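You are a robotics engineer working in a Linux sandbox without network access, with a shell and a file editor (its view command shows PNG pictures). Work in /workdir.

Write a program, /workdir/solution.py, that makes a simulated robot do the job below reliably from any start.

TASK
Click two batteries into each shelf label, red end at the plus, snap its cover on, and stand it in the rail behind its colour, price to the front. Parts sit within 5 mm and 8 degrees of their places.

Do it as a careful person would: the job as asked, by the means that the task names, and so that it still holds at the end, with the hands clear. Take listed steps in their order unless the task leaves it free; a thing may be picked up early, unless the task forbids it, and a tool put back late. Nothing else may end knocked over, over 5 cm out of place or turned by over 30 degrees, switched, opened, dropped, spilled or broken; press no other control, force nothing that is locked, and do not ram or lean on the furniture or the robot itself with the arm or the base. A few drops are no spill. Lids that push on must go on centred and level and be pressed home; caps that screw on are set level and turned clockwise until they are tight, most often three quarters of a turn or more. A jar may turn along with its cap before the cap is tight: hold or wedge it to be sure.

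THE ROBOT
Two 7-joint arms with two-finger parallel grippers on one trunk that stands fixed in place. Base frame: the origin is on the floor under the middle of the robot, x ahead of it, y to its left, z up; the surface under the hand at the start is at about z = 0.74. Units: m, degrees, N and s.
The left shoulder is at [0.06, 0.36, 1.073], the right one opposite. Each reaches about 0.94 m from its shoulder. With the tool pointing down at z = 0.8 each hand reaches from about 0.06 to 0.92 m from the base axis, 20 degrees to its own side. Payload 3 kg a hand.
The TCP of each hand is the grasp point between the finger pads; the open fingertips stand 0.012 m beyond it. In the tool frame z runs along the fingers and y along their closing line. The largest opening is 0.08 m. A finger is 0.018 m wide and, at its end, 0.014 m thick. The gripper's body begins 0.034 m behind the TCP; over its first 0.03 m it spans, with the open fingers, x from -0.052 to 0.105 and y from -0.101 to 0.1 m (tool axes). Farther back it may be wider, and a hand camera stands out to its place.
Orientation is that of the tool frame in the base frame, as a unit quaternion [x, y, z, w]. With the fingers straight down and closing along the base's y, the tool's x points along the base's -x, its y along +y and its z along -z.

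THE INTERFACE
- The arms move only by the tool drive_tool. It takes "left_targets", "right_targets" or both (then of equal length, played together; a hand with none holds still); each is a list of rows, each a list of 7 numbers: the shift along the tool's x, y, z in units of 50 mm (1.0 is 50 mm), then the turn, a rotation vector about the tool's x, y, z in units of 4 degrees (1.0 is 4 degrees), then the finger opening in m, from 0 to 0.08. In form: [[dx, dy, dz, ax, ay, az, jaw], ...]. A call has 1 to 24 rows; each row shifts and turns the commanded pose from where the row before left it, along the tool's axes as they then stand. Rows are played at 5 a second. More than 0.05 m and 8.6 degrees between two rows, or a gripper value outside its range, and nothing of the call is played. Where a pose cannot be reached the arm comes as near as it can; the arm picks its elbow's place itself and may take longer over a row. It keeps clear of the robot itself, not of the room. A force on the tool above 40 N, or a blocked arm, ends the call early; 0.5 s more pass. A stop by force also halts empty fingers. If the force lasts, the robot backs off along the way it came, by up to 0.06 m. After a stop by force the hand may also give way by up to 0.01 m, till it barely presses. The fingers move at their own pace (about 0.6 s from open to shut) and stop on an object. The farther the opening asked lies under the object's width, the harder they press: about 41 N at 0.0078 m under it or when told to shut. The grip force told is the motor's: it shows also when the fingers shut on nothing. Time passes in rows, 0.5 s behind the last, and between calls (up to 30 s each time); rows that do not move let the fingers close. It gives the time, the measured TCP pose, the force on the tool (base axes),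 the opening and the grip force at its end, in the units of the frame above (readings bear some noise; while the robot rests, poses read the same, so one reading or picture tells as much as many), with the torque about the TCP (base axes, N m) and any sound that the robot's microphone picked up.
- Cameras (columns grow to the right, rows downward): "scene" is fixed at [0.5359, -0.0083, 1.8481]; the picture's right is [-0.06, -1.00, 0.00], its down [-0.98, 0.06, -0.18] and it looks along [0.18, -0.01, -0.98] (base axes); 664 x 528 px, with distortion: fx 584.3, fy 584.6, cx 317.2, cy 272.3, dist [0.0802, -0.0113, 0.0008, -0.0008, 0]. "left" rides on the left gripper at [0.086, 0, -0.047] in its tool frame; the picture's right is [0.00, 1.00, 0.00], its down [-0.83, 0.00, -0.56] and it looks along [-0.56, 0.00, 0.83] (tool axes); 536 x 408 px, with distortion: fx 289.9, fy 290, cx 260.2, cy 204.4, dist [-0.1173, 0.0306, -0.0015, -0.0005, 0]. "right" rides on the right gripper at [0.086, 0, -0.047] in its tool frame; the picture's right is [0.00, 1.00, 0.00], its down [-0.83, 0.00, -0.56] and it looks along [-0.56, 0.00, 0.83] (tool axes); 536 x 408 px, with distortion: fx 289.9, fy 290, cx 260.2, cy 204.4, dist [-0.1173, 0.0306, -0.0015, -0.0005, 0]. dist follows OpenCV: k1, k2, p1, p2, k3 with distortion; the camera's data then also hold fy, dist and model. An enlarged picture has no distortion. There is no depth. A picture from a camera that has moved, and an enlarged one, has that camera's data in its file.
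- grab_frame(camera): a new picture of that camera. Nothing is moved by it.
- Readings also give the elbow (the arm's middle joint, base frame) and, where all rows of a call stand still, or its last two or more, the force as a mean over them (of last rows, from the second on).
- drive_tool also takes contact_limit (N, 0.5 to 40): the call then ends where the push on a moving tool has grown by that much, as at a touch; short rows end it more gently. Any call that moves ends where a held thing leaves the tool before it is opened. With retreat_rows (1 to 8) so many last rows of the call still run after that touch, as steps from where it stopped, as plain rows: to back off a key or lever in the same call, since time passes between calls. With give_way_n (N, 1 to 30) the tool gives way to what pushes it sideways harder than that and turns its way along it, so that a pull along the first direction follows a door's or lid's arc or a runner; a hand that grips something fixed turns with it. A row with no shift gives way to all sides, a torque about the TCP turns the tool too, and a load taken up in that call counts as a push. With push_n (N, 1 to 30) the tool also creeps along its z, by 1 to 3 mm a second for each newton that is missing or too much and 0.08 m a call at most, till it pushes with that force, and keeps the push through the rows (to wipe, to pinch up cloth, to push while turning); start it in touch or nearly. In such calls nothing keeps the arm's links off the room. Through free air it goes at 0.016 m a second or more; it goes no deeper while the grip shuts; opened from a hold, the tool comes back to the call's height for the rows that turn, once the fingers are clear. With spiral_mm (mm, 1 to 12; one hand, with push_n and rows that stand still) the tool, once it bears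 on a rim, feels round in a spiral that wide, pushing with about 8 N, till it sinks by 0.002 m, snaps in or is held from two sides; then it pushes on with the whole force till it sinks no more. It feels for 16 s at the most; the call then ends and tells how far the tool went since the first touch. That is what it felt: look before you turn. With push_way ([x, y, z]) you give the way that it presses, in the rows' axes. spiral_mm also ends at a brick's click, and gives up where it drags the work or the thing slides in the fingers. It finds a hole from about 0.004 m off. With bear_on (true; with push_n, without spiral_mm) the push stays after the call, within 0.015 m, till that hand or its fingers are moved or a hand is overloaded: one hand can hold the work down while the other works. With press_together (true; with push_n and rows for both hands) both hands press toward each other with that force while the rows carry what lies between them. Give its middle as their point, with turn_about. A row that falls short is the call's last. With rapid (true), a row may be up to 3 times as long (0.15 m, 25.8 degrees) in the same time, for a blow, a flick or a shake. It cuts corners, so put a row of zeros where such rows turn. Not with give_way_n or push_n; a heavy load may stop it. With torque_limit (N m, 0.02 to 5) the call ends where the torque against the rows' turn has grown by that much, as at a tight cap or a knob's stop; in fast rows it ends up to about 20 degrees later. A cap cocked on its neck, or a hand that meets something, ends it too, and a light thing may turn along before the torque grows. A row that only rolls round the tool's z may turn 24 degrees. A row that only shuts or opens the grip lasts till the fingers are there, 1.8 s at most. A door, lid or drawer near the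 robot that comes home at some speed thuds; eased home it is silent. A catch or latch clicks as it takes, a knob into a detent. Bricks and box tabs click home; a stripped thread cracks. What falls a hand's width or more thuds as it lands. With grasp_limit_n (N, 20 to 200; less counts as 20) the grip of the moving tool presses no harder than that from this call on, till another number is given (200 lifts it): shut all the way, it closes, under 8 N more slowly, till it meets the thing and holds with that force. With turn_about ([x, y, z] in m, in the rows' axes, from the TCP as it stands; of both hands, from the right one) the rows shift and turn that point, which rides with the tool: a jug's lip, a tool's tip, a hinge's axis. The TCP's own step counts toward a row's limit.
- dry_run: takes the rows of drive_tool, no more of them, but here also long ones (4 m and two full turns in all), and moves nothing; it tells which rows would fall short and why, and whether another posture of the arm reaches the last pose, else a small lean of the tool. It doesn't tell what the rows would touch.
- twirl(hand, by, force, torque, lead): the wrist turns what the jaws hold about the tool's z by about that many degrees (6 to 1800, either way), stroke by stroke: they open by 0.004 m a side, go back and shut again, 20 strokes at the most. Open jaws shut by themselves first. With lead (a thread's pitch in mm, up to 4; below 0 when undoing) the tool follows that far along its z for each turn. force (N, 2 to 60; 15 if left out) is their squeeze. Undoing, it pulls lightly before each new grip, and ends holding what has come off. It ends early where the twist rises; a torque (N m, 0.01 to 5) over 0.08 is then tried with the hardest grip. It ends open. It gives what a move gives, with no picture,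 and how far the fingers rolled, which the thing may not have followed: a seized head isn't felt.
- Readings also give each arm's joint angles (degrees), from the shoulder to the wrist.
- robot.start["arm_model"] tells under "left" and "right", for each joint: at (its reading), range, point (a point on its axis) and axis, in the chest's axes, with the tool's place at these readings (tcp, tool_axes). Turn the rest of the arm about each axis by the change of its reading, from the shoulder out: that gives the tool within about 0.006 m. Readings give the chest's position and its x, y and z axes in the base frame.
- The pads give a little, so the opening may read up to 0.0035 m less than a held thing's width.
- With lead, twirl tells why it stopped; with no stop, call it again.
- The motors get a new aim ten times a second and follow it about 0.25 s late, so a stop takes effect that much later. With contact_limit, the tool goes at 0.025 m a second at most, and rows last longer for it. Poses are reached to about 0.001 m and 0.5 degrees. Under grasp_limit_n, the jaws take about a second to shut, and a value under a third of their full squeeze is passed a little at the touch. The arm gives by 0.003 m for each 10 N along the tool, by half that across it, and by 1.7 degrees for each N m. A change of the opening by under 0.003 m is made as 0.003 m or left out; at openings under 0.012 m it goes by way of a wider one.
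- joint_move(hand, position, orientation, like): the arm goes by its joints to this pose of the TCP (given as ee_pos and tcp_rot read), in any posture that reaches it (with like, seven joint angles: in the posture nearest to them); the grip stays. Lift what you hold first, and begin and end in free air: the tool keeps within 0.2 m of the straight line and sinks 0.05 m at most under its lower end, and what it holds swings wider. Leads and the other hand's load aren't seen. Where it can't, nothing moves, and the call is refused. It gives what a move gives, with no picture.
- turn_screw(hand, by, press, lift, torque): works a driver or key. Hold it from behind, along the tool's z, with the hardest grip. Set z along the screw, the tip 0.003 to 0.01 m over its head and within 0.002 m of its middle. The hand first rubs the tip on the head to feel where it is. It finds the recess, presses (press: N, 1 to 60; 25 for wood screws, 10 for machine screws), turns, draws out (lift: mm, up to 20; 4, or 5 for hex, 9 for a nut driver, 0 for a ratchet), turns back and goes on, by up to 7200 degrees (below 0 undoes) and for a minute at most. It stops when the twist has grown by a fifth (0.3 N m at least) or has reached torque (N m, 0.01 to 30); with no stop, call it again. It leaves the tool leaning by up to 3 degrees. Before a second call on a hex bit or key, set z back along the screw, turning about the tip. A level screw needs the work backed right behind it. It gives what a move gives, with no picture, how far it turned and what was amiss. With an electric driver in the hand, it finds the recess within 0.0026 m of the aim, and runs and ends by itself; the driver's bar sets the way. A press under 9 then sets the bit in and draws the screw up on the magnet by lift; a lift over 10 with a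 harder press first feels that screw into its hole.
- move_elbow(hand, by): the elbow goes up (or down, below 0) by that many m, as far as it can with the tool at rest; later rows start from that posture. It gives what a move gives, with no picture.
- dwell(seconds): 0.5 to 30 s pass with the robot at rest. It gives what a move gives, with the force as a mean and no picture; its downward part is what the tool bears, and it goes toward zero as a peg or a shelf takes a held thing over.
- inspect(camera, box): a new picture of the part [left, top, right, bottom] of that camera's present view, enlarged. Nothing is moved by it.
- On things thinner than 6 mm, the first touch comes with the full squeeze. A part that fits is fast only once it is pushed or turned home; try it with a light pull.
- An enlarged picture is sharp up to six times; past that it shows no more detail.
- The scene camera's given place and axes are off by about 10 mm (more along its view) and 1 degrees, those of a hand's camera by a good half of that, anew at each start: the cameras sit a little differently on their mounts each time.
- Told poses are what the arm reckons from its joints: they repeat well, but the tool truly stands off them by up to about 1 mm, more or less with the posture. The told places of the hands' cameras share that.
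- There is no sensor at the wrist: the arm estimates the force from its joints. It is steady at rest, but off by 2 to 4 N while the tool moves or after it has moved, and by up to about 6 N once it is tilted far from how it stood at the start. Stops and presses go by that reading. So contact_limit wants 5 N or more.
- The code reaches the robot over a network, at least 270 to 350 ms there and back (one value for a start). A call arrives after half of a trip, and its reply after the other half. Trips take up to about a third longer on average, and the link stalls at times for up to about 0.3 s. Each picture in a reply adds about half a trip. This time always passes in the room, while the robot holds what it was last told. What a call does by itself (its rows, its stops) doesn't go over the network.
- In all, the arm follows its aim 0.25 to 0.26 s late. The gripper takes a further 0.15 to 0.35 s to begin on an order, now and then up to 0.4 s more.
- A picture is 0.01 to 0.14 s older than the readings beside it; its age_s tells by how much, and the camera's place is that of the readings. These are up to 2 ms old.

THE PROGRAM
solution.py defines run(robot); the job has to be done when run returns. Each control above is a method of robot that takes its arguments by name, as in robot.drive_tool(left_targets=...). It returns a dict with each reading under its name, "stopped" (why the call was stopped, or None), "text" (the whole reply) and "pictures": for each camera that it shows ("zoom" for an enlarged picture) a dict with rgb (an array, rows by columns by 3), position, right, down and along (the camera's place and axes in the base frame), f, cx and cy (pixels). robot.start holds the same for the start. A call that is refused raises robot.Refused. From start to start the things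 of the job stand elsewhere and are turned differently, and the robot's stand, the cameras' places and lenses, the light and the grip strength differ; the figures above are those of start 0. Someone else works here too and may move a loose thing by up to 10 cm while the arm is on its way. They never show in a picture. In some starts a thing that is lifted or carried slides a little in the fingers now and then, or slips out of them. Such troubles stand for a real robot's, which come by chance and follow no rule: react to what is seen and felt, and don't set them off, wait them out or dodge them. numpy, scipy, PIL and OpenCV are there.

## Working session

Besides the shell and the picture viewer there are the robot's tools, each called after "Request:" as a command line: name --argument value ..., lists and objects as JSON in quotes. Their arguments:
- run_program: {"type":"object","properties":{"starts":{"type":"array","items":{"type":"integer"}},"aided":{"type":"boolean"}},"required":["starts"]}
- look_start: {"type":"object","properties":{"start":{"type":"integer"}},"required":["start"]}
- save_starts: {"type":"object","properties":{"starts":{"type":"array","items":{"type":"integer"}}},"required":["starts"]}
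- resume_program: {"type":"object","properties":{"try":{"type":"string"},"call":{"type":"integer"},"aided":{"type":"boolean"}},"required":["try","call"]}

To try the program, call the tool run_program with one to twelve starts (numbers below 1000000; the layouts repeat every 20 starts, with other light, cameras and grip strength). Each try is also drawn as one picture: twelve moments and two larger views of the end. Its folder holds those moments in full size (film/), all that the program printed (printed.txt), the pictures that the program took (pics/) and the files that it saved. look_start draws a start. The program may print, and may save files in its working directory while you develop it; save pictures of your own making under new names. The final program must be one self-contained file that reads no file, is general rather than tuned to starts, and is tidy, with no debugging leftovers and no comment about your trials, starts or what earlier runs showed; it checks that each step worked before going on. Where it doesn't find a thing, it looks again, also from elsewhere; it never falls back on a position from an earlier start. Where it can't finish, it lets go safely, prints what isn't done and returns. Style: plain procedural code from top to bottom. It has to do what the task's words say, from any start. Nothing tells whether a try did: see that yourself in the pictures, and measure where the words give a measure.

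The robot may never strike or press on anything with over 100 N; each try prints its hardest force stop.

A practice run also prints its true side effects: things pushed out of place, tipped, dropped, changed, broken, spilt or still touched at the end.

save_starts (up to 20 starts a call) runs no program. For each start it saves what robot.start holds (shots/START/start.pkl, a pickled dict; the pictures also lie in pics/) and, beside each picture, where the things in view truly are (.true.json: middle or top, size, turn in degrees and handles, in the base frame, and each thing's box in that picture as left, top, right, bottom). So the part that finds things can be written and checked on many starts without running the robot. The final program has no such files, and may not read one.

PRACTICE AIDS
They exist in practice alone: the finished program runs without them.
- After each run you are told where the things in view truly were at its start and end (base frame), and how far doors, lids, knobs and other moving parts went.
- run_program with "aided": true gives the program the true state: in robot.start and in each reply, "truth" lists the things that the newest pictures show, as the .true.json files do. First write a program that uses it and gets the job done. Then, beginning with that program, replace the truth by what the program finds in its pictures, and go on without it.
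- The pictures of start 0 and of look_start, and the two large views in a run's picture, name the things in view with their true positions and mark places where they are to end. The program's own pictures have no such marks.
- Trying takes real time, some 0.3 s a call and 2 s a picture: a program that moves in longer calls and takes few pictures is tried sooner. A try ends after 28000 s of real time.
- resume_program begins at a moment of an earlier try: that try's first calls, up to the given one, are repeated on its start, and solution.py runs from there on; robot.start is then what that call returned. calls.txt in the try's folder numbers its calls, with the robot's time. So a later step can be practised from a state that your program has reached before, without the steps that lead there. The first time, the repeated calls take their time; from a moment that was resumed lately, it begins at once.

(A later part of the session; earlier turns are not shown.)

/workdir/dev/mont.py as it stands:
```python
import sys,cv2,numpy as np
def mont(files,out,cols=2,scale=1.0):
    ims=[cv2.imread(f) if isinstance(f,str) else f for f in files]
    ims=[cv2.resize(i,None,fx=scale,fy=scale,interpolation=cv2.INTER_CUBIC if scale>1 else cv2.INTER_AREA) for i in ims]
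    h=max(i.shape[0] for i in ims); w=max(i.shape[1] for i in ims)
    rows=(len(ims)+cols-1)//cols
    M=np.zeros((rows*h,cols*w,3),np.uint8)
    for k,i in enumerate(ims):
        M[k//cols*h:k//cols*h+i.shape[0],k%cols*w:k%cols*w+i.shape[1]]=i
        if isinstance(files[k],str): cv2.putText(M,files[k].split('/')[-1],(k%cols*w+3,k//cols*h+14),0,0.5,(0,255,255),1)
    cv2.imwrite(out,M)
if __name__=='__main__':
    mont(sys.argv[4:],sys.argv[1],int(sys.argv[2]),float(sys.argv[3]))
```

```bash
cd /workdir/dev; cat src/50_steps.py
```

```text
# ------------------------------------------------------------------ handling

def fit_for(hand, pose, opening, others):
    """How well a hand can work at a pose, by reach and room; below 0 it cannot."""
    room = clearance(moved(finger_boxes(opening) + palm_boxes(), pose), others)
    return min(1.0, ease(hand, pose), room / 0.003)


def best_way(things, seats, hands, grasps=None):
    """The hand and grasp that best take one of these things to one of these seats."""
    best = Record(score=-np.inf, margin=-np.inf)
    for thing in things:
        others = obstacles(thing)
        for hand in hands:
            for order, (grasp, width) in enumerate(grasps or thing.grasps):
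                goal = thing.pose @ grasp
                taking = fit_for(hand, goal, width + GAPE, others)
                for seat in seats if taking > best.score else ():
                    margin = min(taking, fit_for(hand, seat @ grasp, width + RELEASE, others))
                    spins = [bearing(hand, pose)[1] for pose in (hand.pose, goal, seat @ grasp)]
                    effort = (gap(thing.pose, seat) + norm(goal[:3, 3] - hand.shoulder)
                              + np.abs(np.diff(spins)).sum() / 3000
                              + 40 * (2 + goal[2, 2] + (seat @ grasp)[2, 2]) / 3 + order / 200)
                    if margin - effort > best.score:
                        best = Record(score=margin - effort, margin=margin, hand=hand, thing=thing,
                                      grasp=grasp, width=width, seat=seat)
    return best


def viewpoint(goal, aside=0.0):
    """From here the camera sees what lies at a goal, also past what the hand holds."""
    return frame(z=0.055) @ goal @ frame(-0.025, aside)


def examine(hand, thing, goal):
    """Measure a thing from two sides."""
    hand.opening = 0.08
    views = []
    for aside in (0.045 * np.sign((hand.shoulder - goal[:3, 3]) @ goal[:3, 1]), 0.0):
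        travel(hand, viewpoint(goal, aside))
        views.append(look(hand, thing))
    sight(views, thing)


def pick_up(things, seats, hands, grasps=None):
    """Take the thing that is best brought to one of the seats; returns the way chosen."""
    way = best_way(things, seats, hands, grasps)
    for _ in range(3):
        if way.margin < 0:
            raise Setback(f"no hand can take the {things[0].name}")
        hand, thing, goal = way.hand, way.thing, way.thing.pose @ way.grasp
        make_room_for(hand)
        examine(hand, thing, goal)
        way = best_way([thing], seats, hands, grasps)
        if way.margin >= 0 and way.hand is hand and alike(goal, thing.pose @ way.grasp, 0.02, 20):
            break
    else:
        raise Setback(f"the {thing.name} does not stay in one place")
    take(hand, thing, way.grasp, way.width, (0, 0, -1))
    move(hand, frame(z=0.02) @ hand.pose, stride=0.008)
    return way


def take(hand, thing, grasp, width, way):
    hand.opening = width + GAPE
    if feel_to(hand, thing.pose @ grasp, way) > 0.002:
        raise Setback(f"the fingers met something on the way to the {thing.name}")
    grip(hand, 0.0)
    if not width - 0.004 < hand.width < width + 0.002:
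        grip(hand, width + GAPE)
        raise Setback(f"the fingers did not close on the {thing.name}")
    hand.load, hand.hold, hand.span, hand.origin = thing, inv(grasp), width, thing.pose


def check_load(hand, view):
    """Measure how the held thing sits between the fingers."""
    thing = hand.load
    if hand.width < hand.span - 0.005:
        raise Setback(f"the {thing.name} has slipped out")
    pose, share = fit([view], placed(thing.model, hand.hold), view.tool,
                      (0.003, 0.0003, 0.001), (0.3, 3, 0.3))
    if share < 0.5:
        raise Setback(f"the {thing.name} does not sit in the fingers as it should")
    hand.hold = inv(view.tool) @ pose @ hand.hold
    thing.pose = view.tool @ hand.hold


def let_go(hand):
    hand.load.pose = hand.pose @ hand.hold
    hand.load = None
    grip(hand, hand.span + RELEASE)


def set_down(hand, seat):
    """Lower the held thing to just over its seat, and let it go there."""
    thing, goal = hand.load, frame(z=0.0008) @ seat @ inv(hand.hold)
    if ease(hand, goal) < 0 or feel_to(hand, goal) > 0.003:
        raise Setback(f"the {thing.name} cannot be set down")
    let_go(hand)
    thing.pose = seat
    move(hand, frame(z=0.016) @ hand.pose, stride=0.006)


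def press_home(hand, home, way_in):
    """Press with shut fingers towards their pose at home, harder each time, until there is a snap."""
    hand.opening = 0.0
    move(hand, frame(z=way_in + 0.003) @ home, rest=True)
    unloaded = hand.push
    drive(hand, [frame(z=-0.004) @ home], 0.0012)
    for _ in range(6):
        if S.snapped or hand.push - unloaded > 28:
            break
        drive(hand, [frame(z=hand.pose[2, 3] - home[2, 3] - 0.0022) @ home], 0.0012)
    drive(hand, [frame(z=0.02) @ hand.pose], 0.008)


def recover():
    """Lift the hands, and put back what they still hold."""
    for hand in S.hands:
        if hand.load and hand.width < hand.span - 0.005:
            hand.load = None
        if not hand.parked:
            drive(hand, [raised(hand.pose, 0.067)], 0.015)
        if hand.load and hand.origin is not None:
            travel(hand, viewpoint(hand.origin @ inv(hand.hold)))
            feel_to(hand, frame(z=0.001) @ hand.origin @ inv(hand.hold))
            let_go(hand)
            drive(hand, [raised(hand.pose, 0.067)], 0.015)


# ------------------------------------------------------------------- the job

def comfort(place, others):
    """How well a label at this place suits the work on it; below 0 it does not."""
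    zone = [box((-0.060, 0.045), (-0.052, 0.052), (0.002, 0.045)),
            box((-0.125, 0.110), (-0.108, 0.108), (0.045, 0.1))]
    margins = [clearance(moved(zone, place), others) / 0.01,
               min(*(place[:2, 3] - S.board[:, 0]), *(S.board[:, 1] - place[:2, 3])) / 0.03 - 1.7,
               ease(S.right, place @ pointing(z=0.02))]
    margins += [ease(S.left, place @ pointing(z=0.02, spin=spin)) for spin in (90, 180, 270)]
    return min(margins)


def clear_place_for(label):
    """The best way to lay a label where both hands can work on it."""
    others = obstacles(label)
    places = [frame(x, y, S.board_top, yaw)
              for x in np.arange(S.board[0, 0] + 0.06, S.board[0].mean(), 0.02)
              for y in np.arange(S.board[1].mean() - 0.16, S.board[1].mean() + 0.22, 0.02)
              for yaw in (90, 60, 120)]
    comforts = [comfort(place, others) for place in places]
    merits = [min(each, 1.5) - gap(place, label.pose) - abs(heading(place[:3, 0]) - 90) / 100
              for each, place in zip(comforts, places)]
    for index in np.argsort(merits)[::-1][:60]:
        way = best_way([label], [places[index]], S.hands)
        if way.margin > 0.3 and comforts[index] > 0.2:
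            return way
    return None


def choose_label():
    """The label to work on next, laid out for the work if need be."""
    labels = [label for label in S.labels if not label.done and label.pose is not None]
    labels.sort(key=lambda label: (-len(label.filled) - label.covered, -label.pose[1, 3]))
    for label in labels:
        if comfort(label.pose, obstacles(label)) >= 0:
            return label
        way = clear_place_for(label)
        if way:
            way = pick_up([label], [way.seat], S.hands)
            travel(way.hand, viewpoint(way.seat @ way.grasp))
            check_load(way.hand, look(way.hand, label))
            set_down(way.hand, way.seat)
            return label
    raise Setback("no label can be laid out")


def add_part(label, parts, seats, top, way_in):
    """Lay one of the loose parts over a seat of the label, and press it home."""
    if not parts:
        raise Setback("a part is not in sight")
    S.snapped = False
    way = pick_up(parts, [label.pose @ frame(z=way_in) @ seat for seat in seats], S.hands)
    hand, part, seat = way.hand, way.thing, inv(label.pose) @ way.seat
    travel(hand, viewpoint(way.seat @ way.grasp))
    view = look(hand, part, label)
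    check_load(hand, view)
    sight([view], label)
    set_down(hand, label.pose @ seat)
    home = pointing(*part.pose[:2, 3], label.pose[2, 3] + top + FINGERTIP, bearing(hand, hand.pose)[1])
    press_home(hand, home, way_in)
    if not S.snapped:
        raise Setback(f"the {part.name} did not snap in")
    parts.remove(part)
    return hand, home


def add_battery(label):
    bay = min({0, 1} - set(label.filled))
    seats = [battery_seat(bay) @ frame(roll=roll) for roll in (0, 8, -8)]
    hand, home = add_part(label, S.batteries, seats, PLATE[2] + 2 * BATTERY_RADIUS, BATTERY_REST)
    label.filled.append(bay)
    check_label(hand, label, home)


def add_cover(label):
    seats = [cover_seat() @ frame(yaw=yaw) for yaw in (0, 180)]
    hand, home = add_part(label, S.covers, seats, PLATE[2] + COVER[2], COVER_REST)
    label.covered = True
    check_label(hand, label, home)


def check_label(hand, label, home):
    label.model = label_model(label.tone, label.filled, label.covered)
    hand.opening = 0.08
    travel(hand, viewpoint(home))
    sight([look(hand, label)], label)


def head_grasp(label):
    """How the right hand holds a label for the rail; it leans more the farther it has to reach."""
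    distance = norm(standing_pose(label)[:2, 3] - S.right.shoulder[:2])
    lean = np.interp(distance, (0.72, 0.77, 0.81, 0.87), (12, 15, 22, 33))
    return frame(-0.029, 0, 0.006, pitch=-90) @ pointing(lean=lean)


def hand_over(label):
    """The left hand lifts the label and tips it, and the right hand takes it by its head."""
    left, right = S.hands
    meeting = frame(min(label.pose[0, 3], label.tag.pose[0, 3] - 0.13), label.pose[1, 3],
                    S.board_top + 0.12, yaw=90, pitch=55)
    pick_up([label], [label.pose], [left], label.grasps[:1])
    travel(left, meeting @ inv(left.hold))
    label.pose, grasp = left.pose @ left.hold, head_grasp(label)
    right.opening = 0.08
    travel(right, meeting @ grasp @ frame(z=-0.06))
    view = past(look(right, label), moved(finger_boxes(left.width), left.pose))
    label.pose, share = fit([view], label.model, label.pose, (0.005,) * 3, (3, 5, 3), 0.006)
    if share < FOUND:
        raise Setback(f"the {label.name} is not in the left hand as it should be")
    take(right, label, grasp, PLATE[1], (label.pose @ grasp)[:3, 2])
    left.load, right.origin = None, None
    grip(left, PLATE[1] + 2 * GAPE)
    move(left, left.pose @ frame(z=-0.08), stride=0.02)
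    park(left)


def stand_in_rail(label):
    """Find the rail again from well in front of it, then lower the label into its pocket."""
    hand = S.right
    move(hand, frame(*-0.07 * label.tag.pose[:2, 0], 0.09) @ standing_pose(label) @ inv(hand.hold),
         stride=0.025, rest=True)
    view = look(hand)
    read_rail([past(view, moved(label.model.boxes, label.pose))])
    goal = standing_pose(label) @ inv(hand.hold)
    move(hand, frame(*-0.04 * label.tag.pose[:2, 0], 0.04) @ goal, frame(z=0.028) @ goal,
         stride=0.02, rest=True)
    view = look(hand, label, label.tag)
    check_load(hand, view)
    sight([view], label.tag)
    if feel_to(hand, frame(z=0.001) @ standing_pose(label) @ inv(hand.hold), distance=0.02) > 0.003:
        raise Setback(f"the {label.name} does not go into its pocket")
    let_go(hand)
    move(hand, hand.pose @ frame(z=-0.025), stride=0.008)
    hand.opening = 0.08
    move(hand, hand.pose @ frame(z=-0.025), rest=True)
    view = look(hand, label, label.tag)
    sight([view], label.tag)
    label.pose, share = fit([past(view, moved(label.tag.model.boxes, label.tag.pose))], label.model,
                            standing_pose(label), (0.003,) * 3, (2, 4, 2))
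    if share < FOUND or not alike(label.pose, standing_pose(label), 0.0045, 7):
        raise Setback(f"the {label.name} does not stand as it should")
    label.done = True


def begin(robot):
    S.robot, S.snapped, S.board_top = robot, False, BOARD_TOP
    S.left, S.right = S.hands = [
        Record(name=name, side=side, shoulder=np.array([0.06, 0.36 * side, 1.073]), opening=0.08,
               load=None, parked=False, level=None, gains=None)
        for name, side in (("left", 1), ("right", -1))]
    S.labels = [new_label(colour) for colour in COLOURS]
    S.batteries, S.covers, S.cradles = [], [], []
    note(robot.start)
    views = {name: make_view(picture, camera_pose(picture), white_balance(picture["rgb"]))
             for name, picture in robot.start["pictures"].items()}
    for hand in S.hands:
        hand.first_joints, hand.whole = hand.joints, views[hand.name]
        hand.mount = inv(hand.pose) @ hand.whole.camera
    find_board(views.values())


def run(robot):
    begin(robot)
    for setbacks in range(4):
        try:
            recover()
            if S.right.load:
                stand_in_rail(S.right.load)
            views = survey(setbacks)
            find_board(views)
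            read_scene(views)
            for hand in (S.right, S.left):
                if hand.level is None:
                    calibrate(hand)
                    read_scene(views)
                    S.cradles = [each for battery in S.batteries for each in moved(
                        [box((-0.012, 0.012), (-0.009, 0.009), (-CRADLE_AXIS, -0.006))], battery.pose)]
            while not all(label.done for label in S.labels):
                label = choose_label()
                while len(label.filled) < 2:
                    add_battery(label)
                if not label.covered:
                    add_cover(label)
                hand_over(label)
                stand_in_rail(label)
            break
        except Setback as setback:
            print(f"Looking again: {setback}.")
    for hand in S.hands:
        park(hand)
    for label in S.labels:
        if not label.done:
            print(f"Not done: the {label.name}.")
```

```bash
cd /workdir/dev; cat hooks.py; cat lib.py; cat ed.py; ls; ls ../runs
```

```text
# ================================================================ DEV HOOKS
import pickle as _pk, time as _tm, traceback as _tb
np.set_printoptions(precision=1, suppress=True, linewidth=200)
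_D = Record(n=0, truth=[], t=0, pic=None, calls=0, sounds=[])
def _six(T): return np.r_[T[:3,3]*1000, Rotation.from_matrix(T[:3,:3]).as_euler('ZYX', degrees=True)]
_logf = open('log.txt', 'w')
def _log(*a):
    print('[%d %.0fs]' % (_D.calls, _D.t), *a, file=_logf, flush=True)
class _Robot:
    def __init__(s, r): s._r = r; s.start = r.start; s.Refused = r.Refused
    def __getattr__(s, k):
        f = getattr(s._r, k)
        def g(**kw):
            r = f(**kw); _D.calls += 1; _D.t = r.get('time', _D.t)
            if r.get('pictures'): _D.truth = r.get('truth', []); _D.pic = r['pictures']
            extra = [l[:260] for l in r['text'].split('\n') if l and not l.startswith(('left', 'right', 'chest', 'time', 'stops so'))]
            if k != 'grab_frame' and (extra or r.get('stopped') or k != 'drive_tool'): _log('  *', k, [x for x in kw if 'targets' in x], r.get('stopped'), extra)
            return r
        return g
_TN = {'battery': 'battery', 'cover': 'battery cover'}
def _vs(thing):
    if thing.pose is None: return 'none'
    name = _TN.get(thing.name, 'shelf label' if 'label' in thing.name else 'label rail')
    c = carry(thing.pose, (0, 0, 0.007 if thing.name == 'cover' else 0))
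    if name == 'shelf label': c = carry(thing.pose, (0, 0, 0.0075))
    if name == 'label rail': c = carry(thing.pose, (POCKET_X, {'pink': -0.095, 'yellow': 0, 'teal': 0.095}[thing.tone], 0.001))
    ts = [t for t in _D.truth if t['name'] == name]
    if not ts: return str(_six(thing.pose))
    t = min(ts, key=lambda t: norm(np.array(t['centre']) - c))
    return '%s err %s trueyaw %s tilt %s' % (_six(thing.pose), (c - t['centre']) * 1000, t['yaw'], t['tilt'])
def _wrap(name, after=None, before=None):
    f = globals()[name]
    def g(*a, **k):
        if before: before(*a, **k)
        r = f(*a, **k)
        if after: after(r, *a, **k)
        return r
    globals()[name] = g
def _look(view, hand, *a):
    _D.n += 1
    _pk.dump(dict(pic=list(_D.pic.values())[0], tool=view.tool, mount=hand.mount, gains=hand.gains, width=hand.width, truth=_D.truth, top=S.board_top, board=getattr(S, 'board', None),
                  hand=hand.name, call=_D.calls, hold=hand.hold if hand.load else None, things=[(t.name, t.pose) for t in known_things()]), open('v%03d.pkl' % _D.n, 'wb'))
    _log('look', _D.n, hand.name, 'q', hand.joints.round())
_wrap('look', _look)
_fits = []
_wrap('fit', lambda r, *a, **k: _fits.append(round(float(r[1]), 2)))
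_wrap('pick_up', lambda r, *a: _log('  way', r.hand.name, 'margin %.2f' % r.margin, 'grasp', _six(r.grasp), 'seat', _six(r.seat)))
_wrap('sight', lambda r, v, t: _log('  sight', t.name, _vs(t), _fits[-5:]), lambda *a: _fits.clear())
_wrap('check_load', lambda r, h, v: _log('  load', h.load.name, 'change', _six(h.hold @ inv(_D.hold)), _vs(h.load), _fits[-4:], 'w', h.width), lambda h, v: (_fits.clear(), setattr(_D, 'hold', h.hold)))
_wrap('feel_to', lambda r, h, g, *a, **k: _log('  feel short %.1f' % (r * 1000), 'off', _six(inv(g) @ h.pose), 'F', h.push))
_wrap('take', lambda r, h, t, *a: _log('  closed', h.name, t.name, h.width))
_wrap('calibrate', lambda r, h: _log('calibrated', h.name, _six(h.mount), 'level %.1f' % (h.level * 1000), _fits[-15:]))
_wrap('read_scene', lambda r, v: _log('scene board', (S.board * 1000).round().tolist(), *['\n      %s %s' % (t.name, _six(t.pose)[:4]) for t in known_things()]) if all(h.level for h in S.hands) else _log('scene', len(known_things())))
_wrap('drive', lambda r, h, *a, **k: _log('     press z %.1f F %.1f' % (h.pose[2, 3] * 1000, h.push)) if getattr(_D, 'press', 0) else None)
_wrap('press_home', lambda r, *a: setattr(_D, 'press', 0), lambda *a: setattr(_D, 'press', 1))
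for _n in ('add_battery', 'add_cover', 'hand_over', 'stand_in_rail', 'recover', 'survey'):
    _wrap(_n, None, lambda *a, _n=_n: _log('==', _n, getattr(a[0], 'name', '') if a else ''))
_wrap('stand_in_rail', lambda r, l: _log('  stands', _vs(l), 'rel', _six(inv(standing_pose(l)) @ l.pose), _fits[-1:]))
_init = Setback.__init__
def _sb(s, *a):
    _init(s, *a); _log('!! SETBACK', *a, _fits[-6:])
Setback.__init__ = _sb
_run = run
def run(robot):
    t = _tm.process_time()
    try: _run(_Robot(robot))
    except Exception:
        _log(_tb.format_exc()); print(_tb.format_exc())
    print('calls', _D.calls, 'looks', _D.n, 'time', _D.t, 'cpu %.0f' % (_tm.process_time() - t))
import glob,sys,pickle,time
sys.path.insert(0,'/workdir/dev')
from mont import mont
for _f in sorted(glob.glob('/workdir/dev/src/*.py')): exec(compile(open(_f).read(),_f,'exec'))
np.set_printoptions(precision=2,suppress=True,linewidth=170)
def overlay(view,items,text=''):
    im=np.clip(255*(np.clip(view.rgb,0,255)/255)**0.8,0,255).astype(np.uint8)[:,:,::-1].copy()
    for model,pose in items:
        m=match_edges(view,model,pose,0.001)
        if m is None: continue
        ok=m.found&(np.abs(misfit(view,m,pose))<2.5)
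        for p,o in zip(project(view,carry(pose,m.points)),ok):
            cv2.circle(im,(int(p[0]*16),int(p[1]*16)),20,(0,255,0) if o else (0,0,255),-1,cv2.LINE_AA,4)
    cv2.putText(im,text,(4,16),0,0.55,(0,255,255),1,cv2.LINE_AA)
    return im
def toneimg(view):
    pal=np.array([[200,120,255],[0,230,255],[200,200,0],[0,0,255],[255,60,0],[150,150,150],[60,130,60]])
    return np.clip(view.tones@pal,0,255).astype(np.uint8)
def six(T): return np.r_[T[:3,3]*1000,Rotation.from_matrix(T[:3,:3]).as_euler('ZYX',degrees=True)]
def ld(run,n):
    import os
    d=glob.glob('/workdir/runs/%03d_*'%run)[0] if isinstance(run,int) else '/workdir/runs/%03d_start%d'%run; v=pickle.load(open(d+'/v%03d.pkl'%n,'rb')); S.board_top=v['top']; S.board=v['board']
    view=make_view(v['pic'],v['tool']@v['mount'],v['gains'],grown(moved(finger_boxes(v['width']),v['tool']),0.0015))
    view.tool=v['tool']; view.d=v; view.things={}
    for k,p in v['things']: view.things.setdefault(k,p)
    return view
def crop(im,view,pts,pad=25,size=420):
    p=project(view,np.asarray(pts)); c=(p.min(0)+p.max(0))/2; r=(p.max(0)-p.min(0)).max()/2+pad
    M=np.array([[size/2/r,0,size/2-c[0]*size/2/r],[0,size/2/r,size/2-c[1]*size/2/r]])
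    return cv2.warpAffine(im,M,(size,size),flags=cv2.INTER_CUBIC),M
def zoomed(view,items,text='',size=420):
    im=np.clip(255*(np.clip(view.d['pic']['rgb'],0,255)/255)**0.8,0,255).astype(np.uint8)[:,:,::-1].copy()
    im,M=crop(im,view,np.vstack([carry(p,m.edges['point']) for m,p in items]),12,size)
    for model,pose in items:
        m=match_edges(view,model,pose,0.001)
        if m is None: continue
        ok=m.found&(np.abs(misfit(view,m,pose))<2.5)
        for p,o in zip(project(view,carry(pose,m.points))@M[:,:2].T+M[:,2],ok):
            cv2.circle(im,(int(p[0]*16),int(p[1]*16)),18,(0,255,0) if o else (0,0,255),-1,cv2.LINE_AA,4)
    cv2.putText(im,text,(4,16),0,0.55,(0,255,255),1,cv2.LINE_AA)
    return im

def raw(view,text='',w=536):
    im=np.clip(255*(np.clip(view.d['pic']['rgb'],0,255)/255)**0.8,0,255).astype(np.uint8)[:,:,::-1].copy()
    k=min(w/im.shape[1],w*408/536/im.shape[0]); im=cv2.resize(im,None,fx=k,fy=k,interpolation=cv2.INTER_AREA)
    out=np.zeros((int(w*408/536)+1,w+1,3),np.uint8); out[:im.shape[0],:im.shape[1]]=im
    cv2.putText(out,text,(4,16),0,0.55,(0,255,255),1,cv2.LINE_AA); return out
def grid(ims,cols,path='/workdir/m1.png'):
    h=max(i.shape[0] for i in ims); w=max(i.shape[1] for i in ims); rows=-(-len(ims)//cols)
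    out=np.zeros((h*rows,w*cols,3),np.uint8)
    for k,i in enumerate(ims): out[k//cols*h:k//cols*h+i.shape[0],k%cols*w:k%cols*w+i.shape[1]]=i
    cv2.imwrite(path,out)
def show(run,ns,cols=3,w=420,path='/workdir/m1.png'):
    grid([raw(ld(run,n),str(n),w) for n in ns],cols,path)
def sub(p,*pairs):
    p='/workdir/dev/'+p; s=open(p).read()
    for a,b in zip(pairs[::2],pairs[1::2]):
        assert s.count(a)==1,(p,s.count(a),a); s=s.replace(a,b)
    open(p,'w').write(s)
def cut(p,start,end,new):
    p='/workdir/dev/'+p; s=open(p).read(); a=s.index(start); b=s.index(end,a+1) if end else len(s)
    open(p,'w').write(s[:a]+new+s[b:])
base.py
build.sh
c13.npy
col.py
ed.py
g1.py
g2.py
g3.py
g4.py
geo.py
hooks.py
kin.py
last.sh
lib.py
mont.py
mount13.npy
sol_012.py
src
t1.py
t10.py
t11.py
t12.py
t13.py
t14.py
t2.py
t3.py
t4.py
t5.py
t6.py
t7.py
t8.py
t9.py
002_start1
003_start0
004_start13
005_start13
006_start13
007_start13
008_start13
010_start13
011_start13
012_start0
012_start10
012_start13
012_start8
013_start13
014_start13
015_start13
016_start13
017_start13
```

View /workdir/start0/pics/000_scene.png

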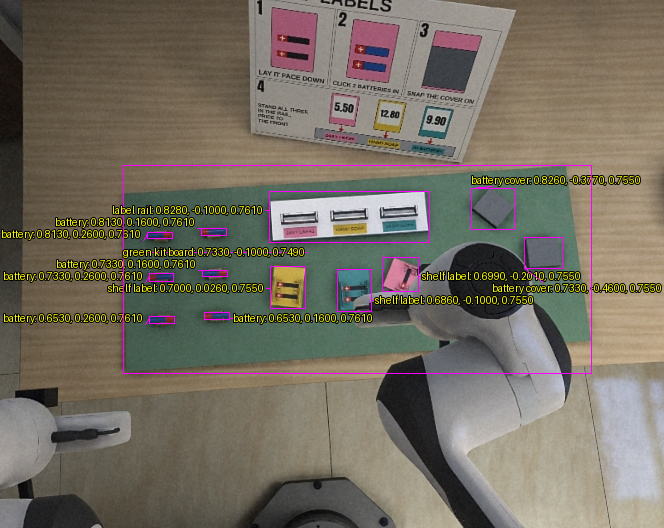

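```bash
cd /workdir/dev; cat t10.py; echo ------; cat t11.py; echo -----; ls ../runs/012_start13 | head -80 | tr '\n' ' '; nproc; free -g; ls ../shots | tr '\n' ' '
```

```text
exec(open('lib.py').read())
class R: pass
r=R(); r.start=pickle.load(open('/workdir/shots/13/start.pkl','rb')); begin(r)
views=[]
for n in (1,2,3,4):
    v=ld(11,n); v.hand=S.left if n<3 else S.right; views.append(v)
S.right.mount=np.load('mount13.npy'); S.left.mount=frame(.0822,.004,-.0484,89.62,.37,-34.81); S.board_top=0.748
t=time.time(); find_board(views); read_scene(views); print(time.time()-t)
for k in known_things(): print(k.name,six(k.pose))
l=S.labels[1]; t=time.time(); w=clear_place_for(l); print(time.time()-t,w.hand.name,w.margin,six(w.seat)); l.pose=w.seat
for bay in (0,1):
    t=time.time(); w=best_way(S.batteries,[l.pose@frame(z=BATTERY_REST)@battery_seat(bay)@frame(roll=roll) for roll in (0,8,-8)],S.hands); print(time.time()-t,w.hand.name,w.margin,six(w.thing.pose),six(w.grasp),six(w.seat))
    l.filled.append(bay); l.model=label_model(l.tone,l.filled); S.batteries.remove(w.thing)
w=best_way(S.covers,[l.pose@frame(z=COVER_REST)@cover_seat()@frame(yaw=y) for y in (0,180)],S.hands); print(w.hand.name,w.margin,six(w.thing.pose),six(w.grasp),six(w.seat))
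------
exec(open('lib.py').read())
def cal(items,mount,verbose=True):
    # items: (view, name, model)
    names=sorted({k for _,k,_ in items}); poses={}; ms=[]
    for v,k,m in items:
        v.camera=v.tool@mount
        g=v.things[k.split('#')[0]]
        p,s=max((fit([v],m,gs,(0.01,)*3,(2,2,8)) for gs in search(v,m,frame(),g[:3,3],0.03,2)),key=lambda f:f[1])
        poses[k]=p; ms.append(match_edges(v,m,p,0.001)); v.own=inv(v.camera)@p; v.share=s
    def errors(st):
        off=[st[:3]/0.02,st[3:6]/0.05]
        for (v,k,m),mt in zip(items,ms):
            i=names.index(k); v.camera=v.tool@mount@nudge(st[:6])
            off.append(softened(misfit(v,mt,poses[k]@nudge(st[6+6*i:12+6*i]))[mt.found]))
        return np.concatenate(off)
    st=least_squares(errors,np.zeros(6+6*len(names)),x_scale=0.001).x; errors(st)
    M=mount@nudge(st[:6]); print('mount',six(M))
    for i,k in enumerate(names): poses[k]=poses[k]@nudge(st[6+6*i:12+6*i]); print('  ',k,six(poses[k]))
    if verbose:
        for v,k,m in items: print('     ',k,six(inv(poses[k])@v.camera@v.own),round(v.share,2),round(agreement(v,m,poses[k]),2),'tool',six(v.tool).round())
    return M
if __name__=='__main__':
    r=(12,8)
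    v=ld(r,10); print([(k,six(p)) for k,p in v.d['things'] if 'label' in k]); print([(t['centre'],t['yaw']) for t in v.d['truth'] if t['name']=='shelf label'])
    M0=ld(r,10).d['mount']; print(six(M0))
    Y=label_model('yellow')
    cal([(ld(r,n),'yellow label',Y) for n in (10,11,12,13,14)],M0)
    cal([(ld(r,n),'yellow label',Y) for n in (10,11,12,13,14,15,16,21,22,27,28)],M0)
-----
calls.txt film film.png log.txt pics printed.txt solution.py v001.pkl v002.pkl v003.pkl v004.pkl v005.pkl v006.pkl v007.pkl v008.pkl v009.pkl v010.pkl v011.pkl v012.pkl v013.pkl v014.pkl v015.pkl v016.pkl v017.pkl v018.pkl v019.pkl v020.pkl v021.pkl v022.pkl v023.pkl v024.pkl v025.pkl v026.pkl v027.pkl v028.pkl v029.pkl v030.pkl v031.pkl v032.pkl v033.pkl v034.pkl v035.pkl v036.pkl v037.pkl v038.pkl v039.pkl v040.pkl v041.pkl v042.pkl v043.pkl v044.pkl v045.pkl v046.pkl v047.pkl v048.pkl v049.pkl v050.pkl v051.pkl v052.pkl v053.pkl v054.pkl v055.pkl v056.pkl v057.pkl v058.pkl v059.pkl v060.pkl v061.pkl v062.pkl v063.pkl v064.pkl v065.pkl v066.pkl v067.pkl v068.pkl v069.pkl v070.pkl v071.pkl v072.pkl v073.pkl 2
               total        used        free      shared  buff/cache   available
Mem:               3           0           3           0           0           3
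Swap:              0           0           0
0 1 10 11 12 13 14 15 16 17 18 19 2 20 21 22 23 24 25 26 27 28 29 3 30 31 32 33 34 35 36 37 38 39 4 5 6 7 8 9 
```

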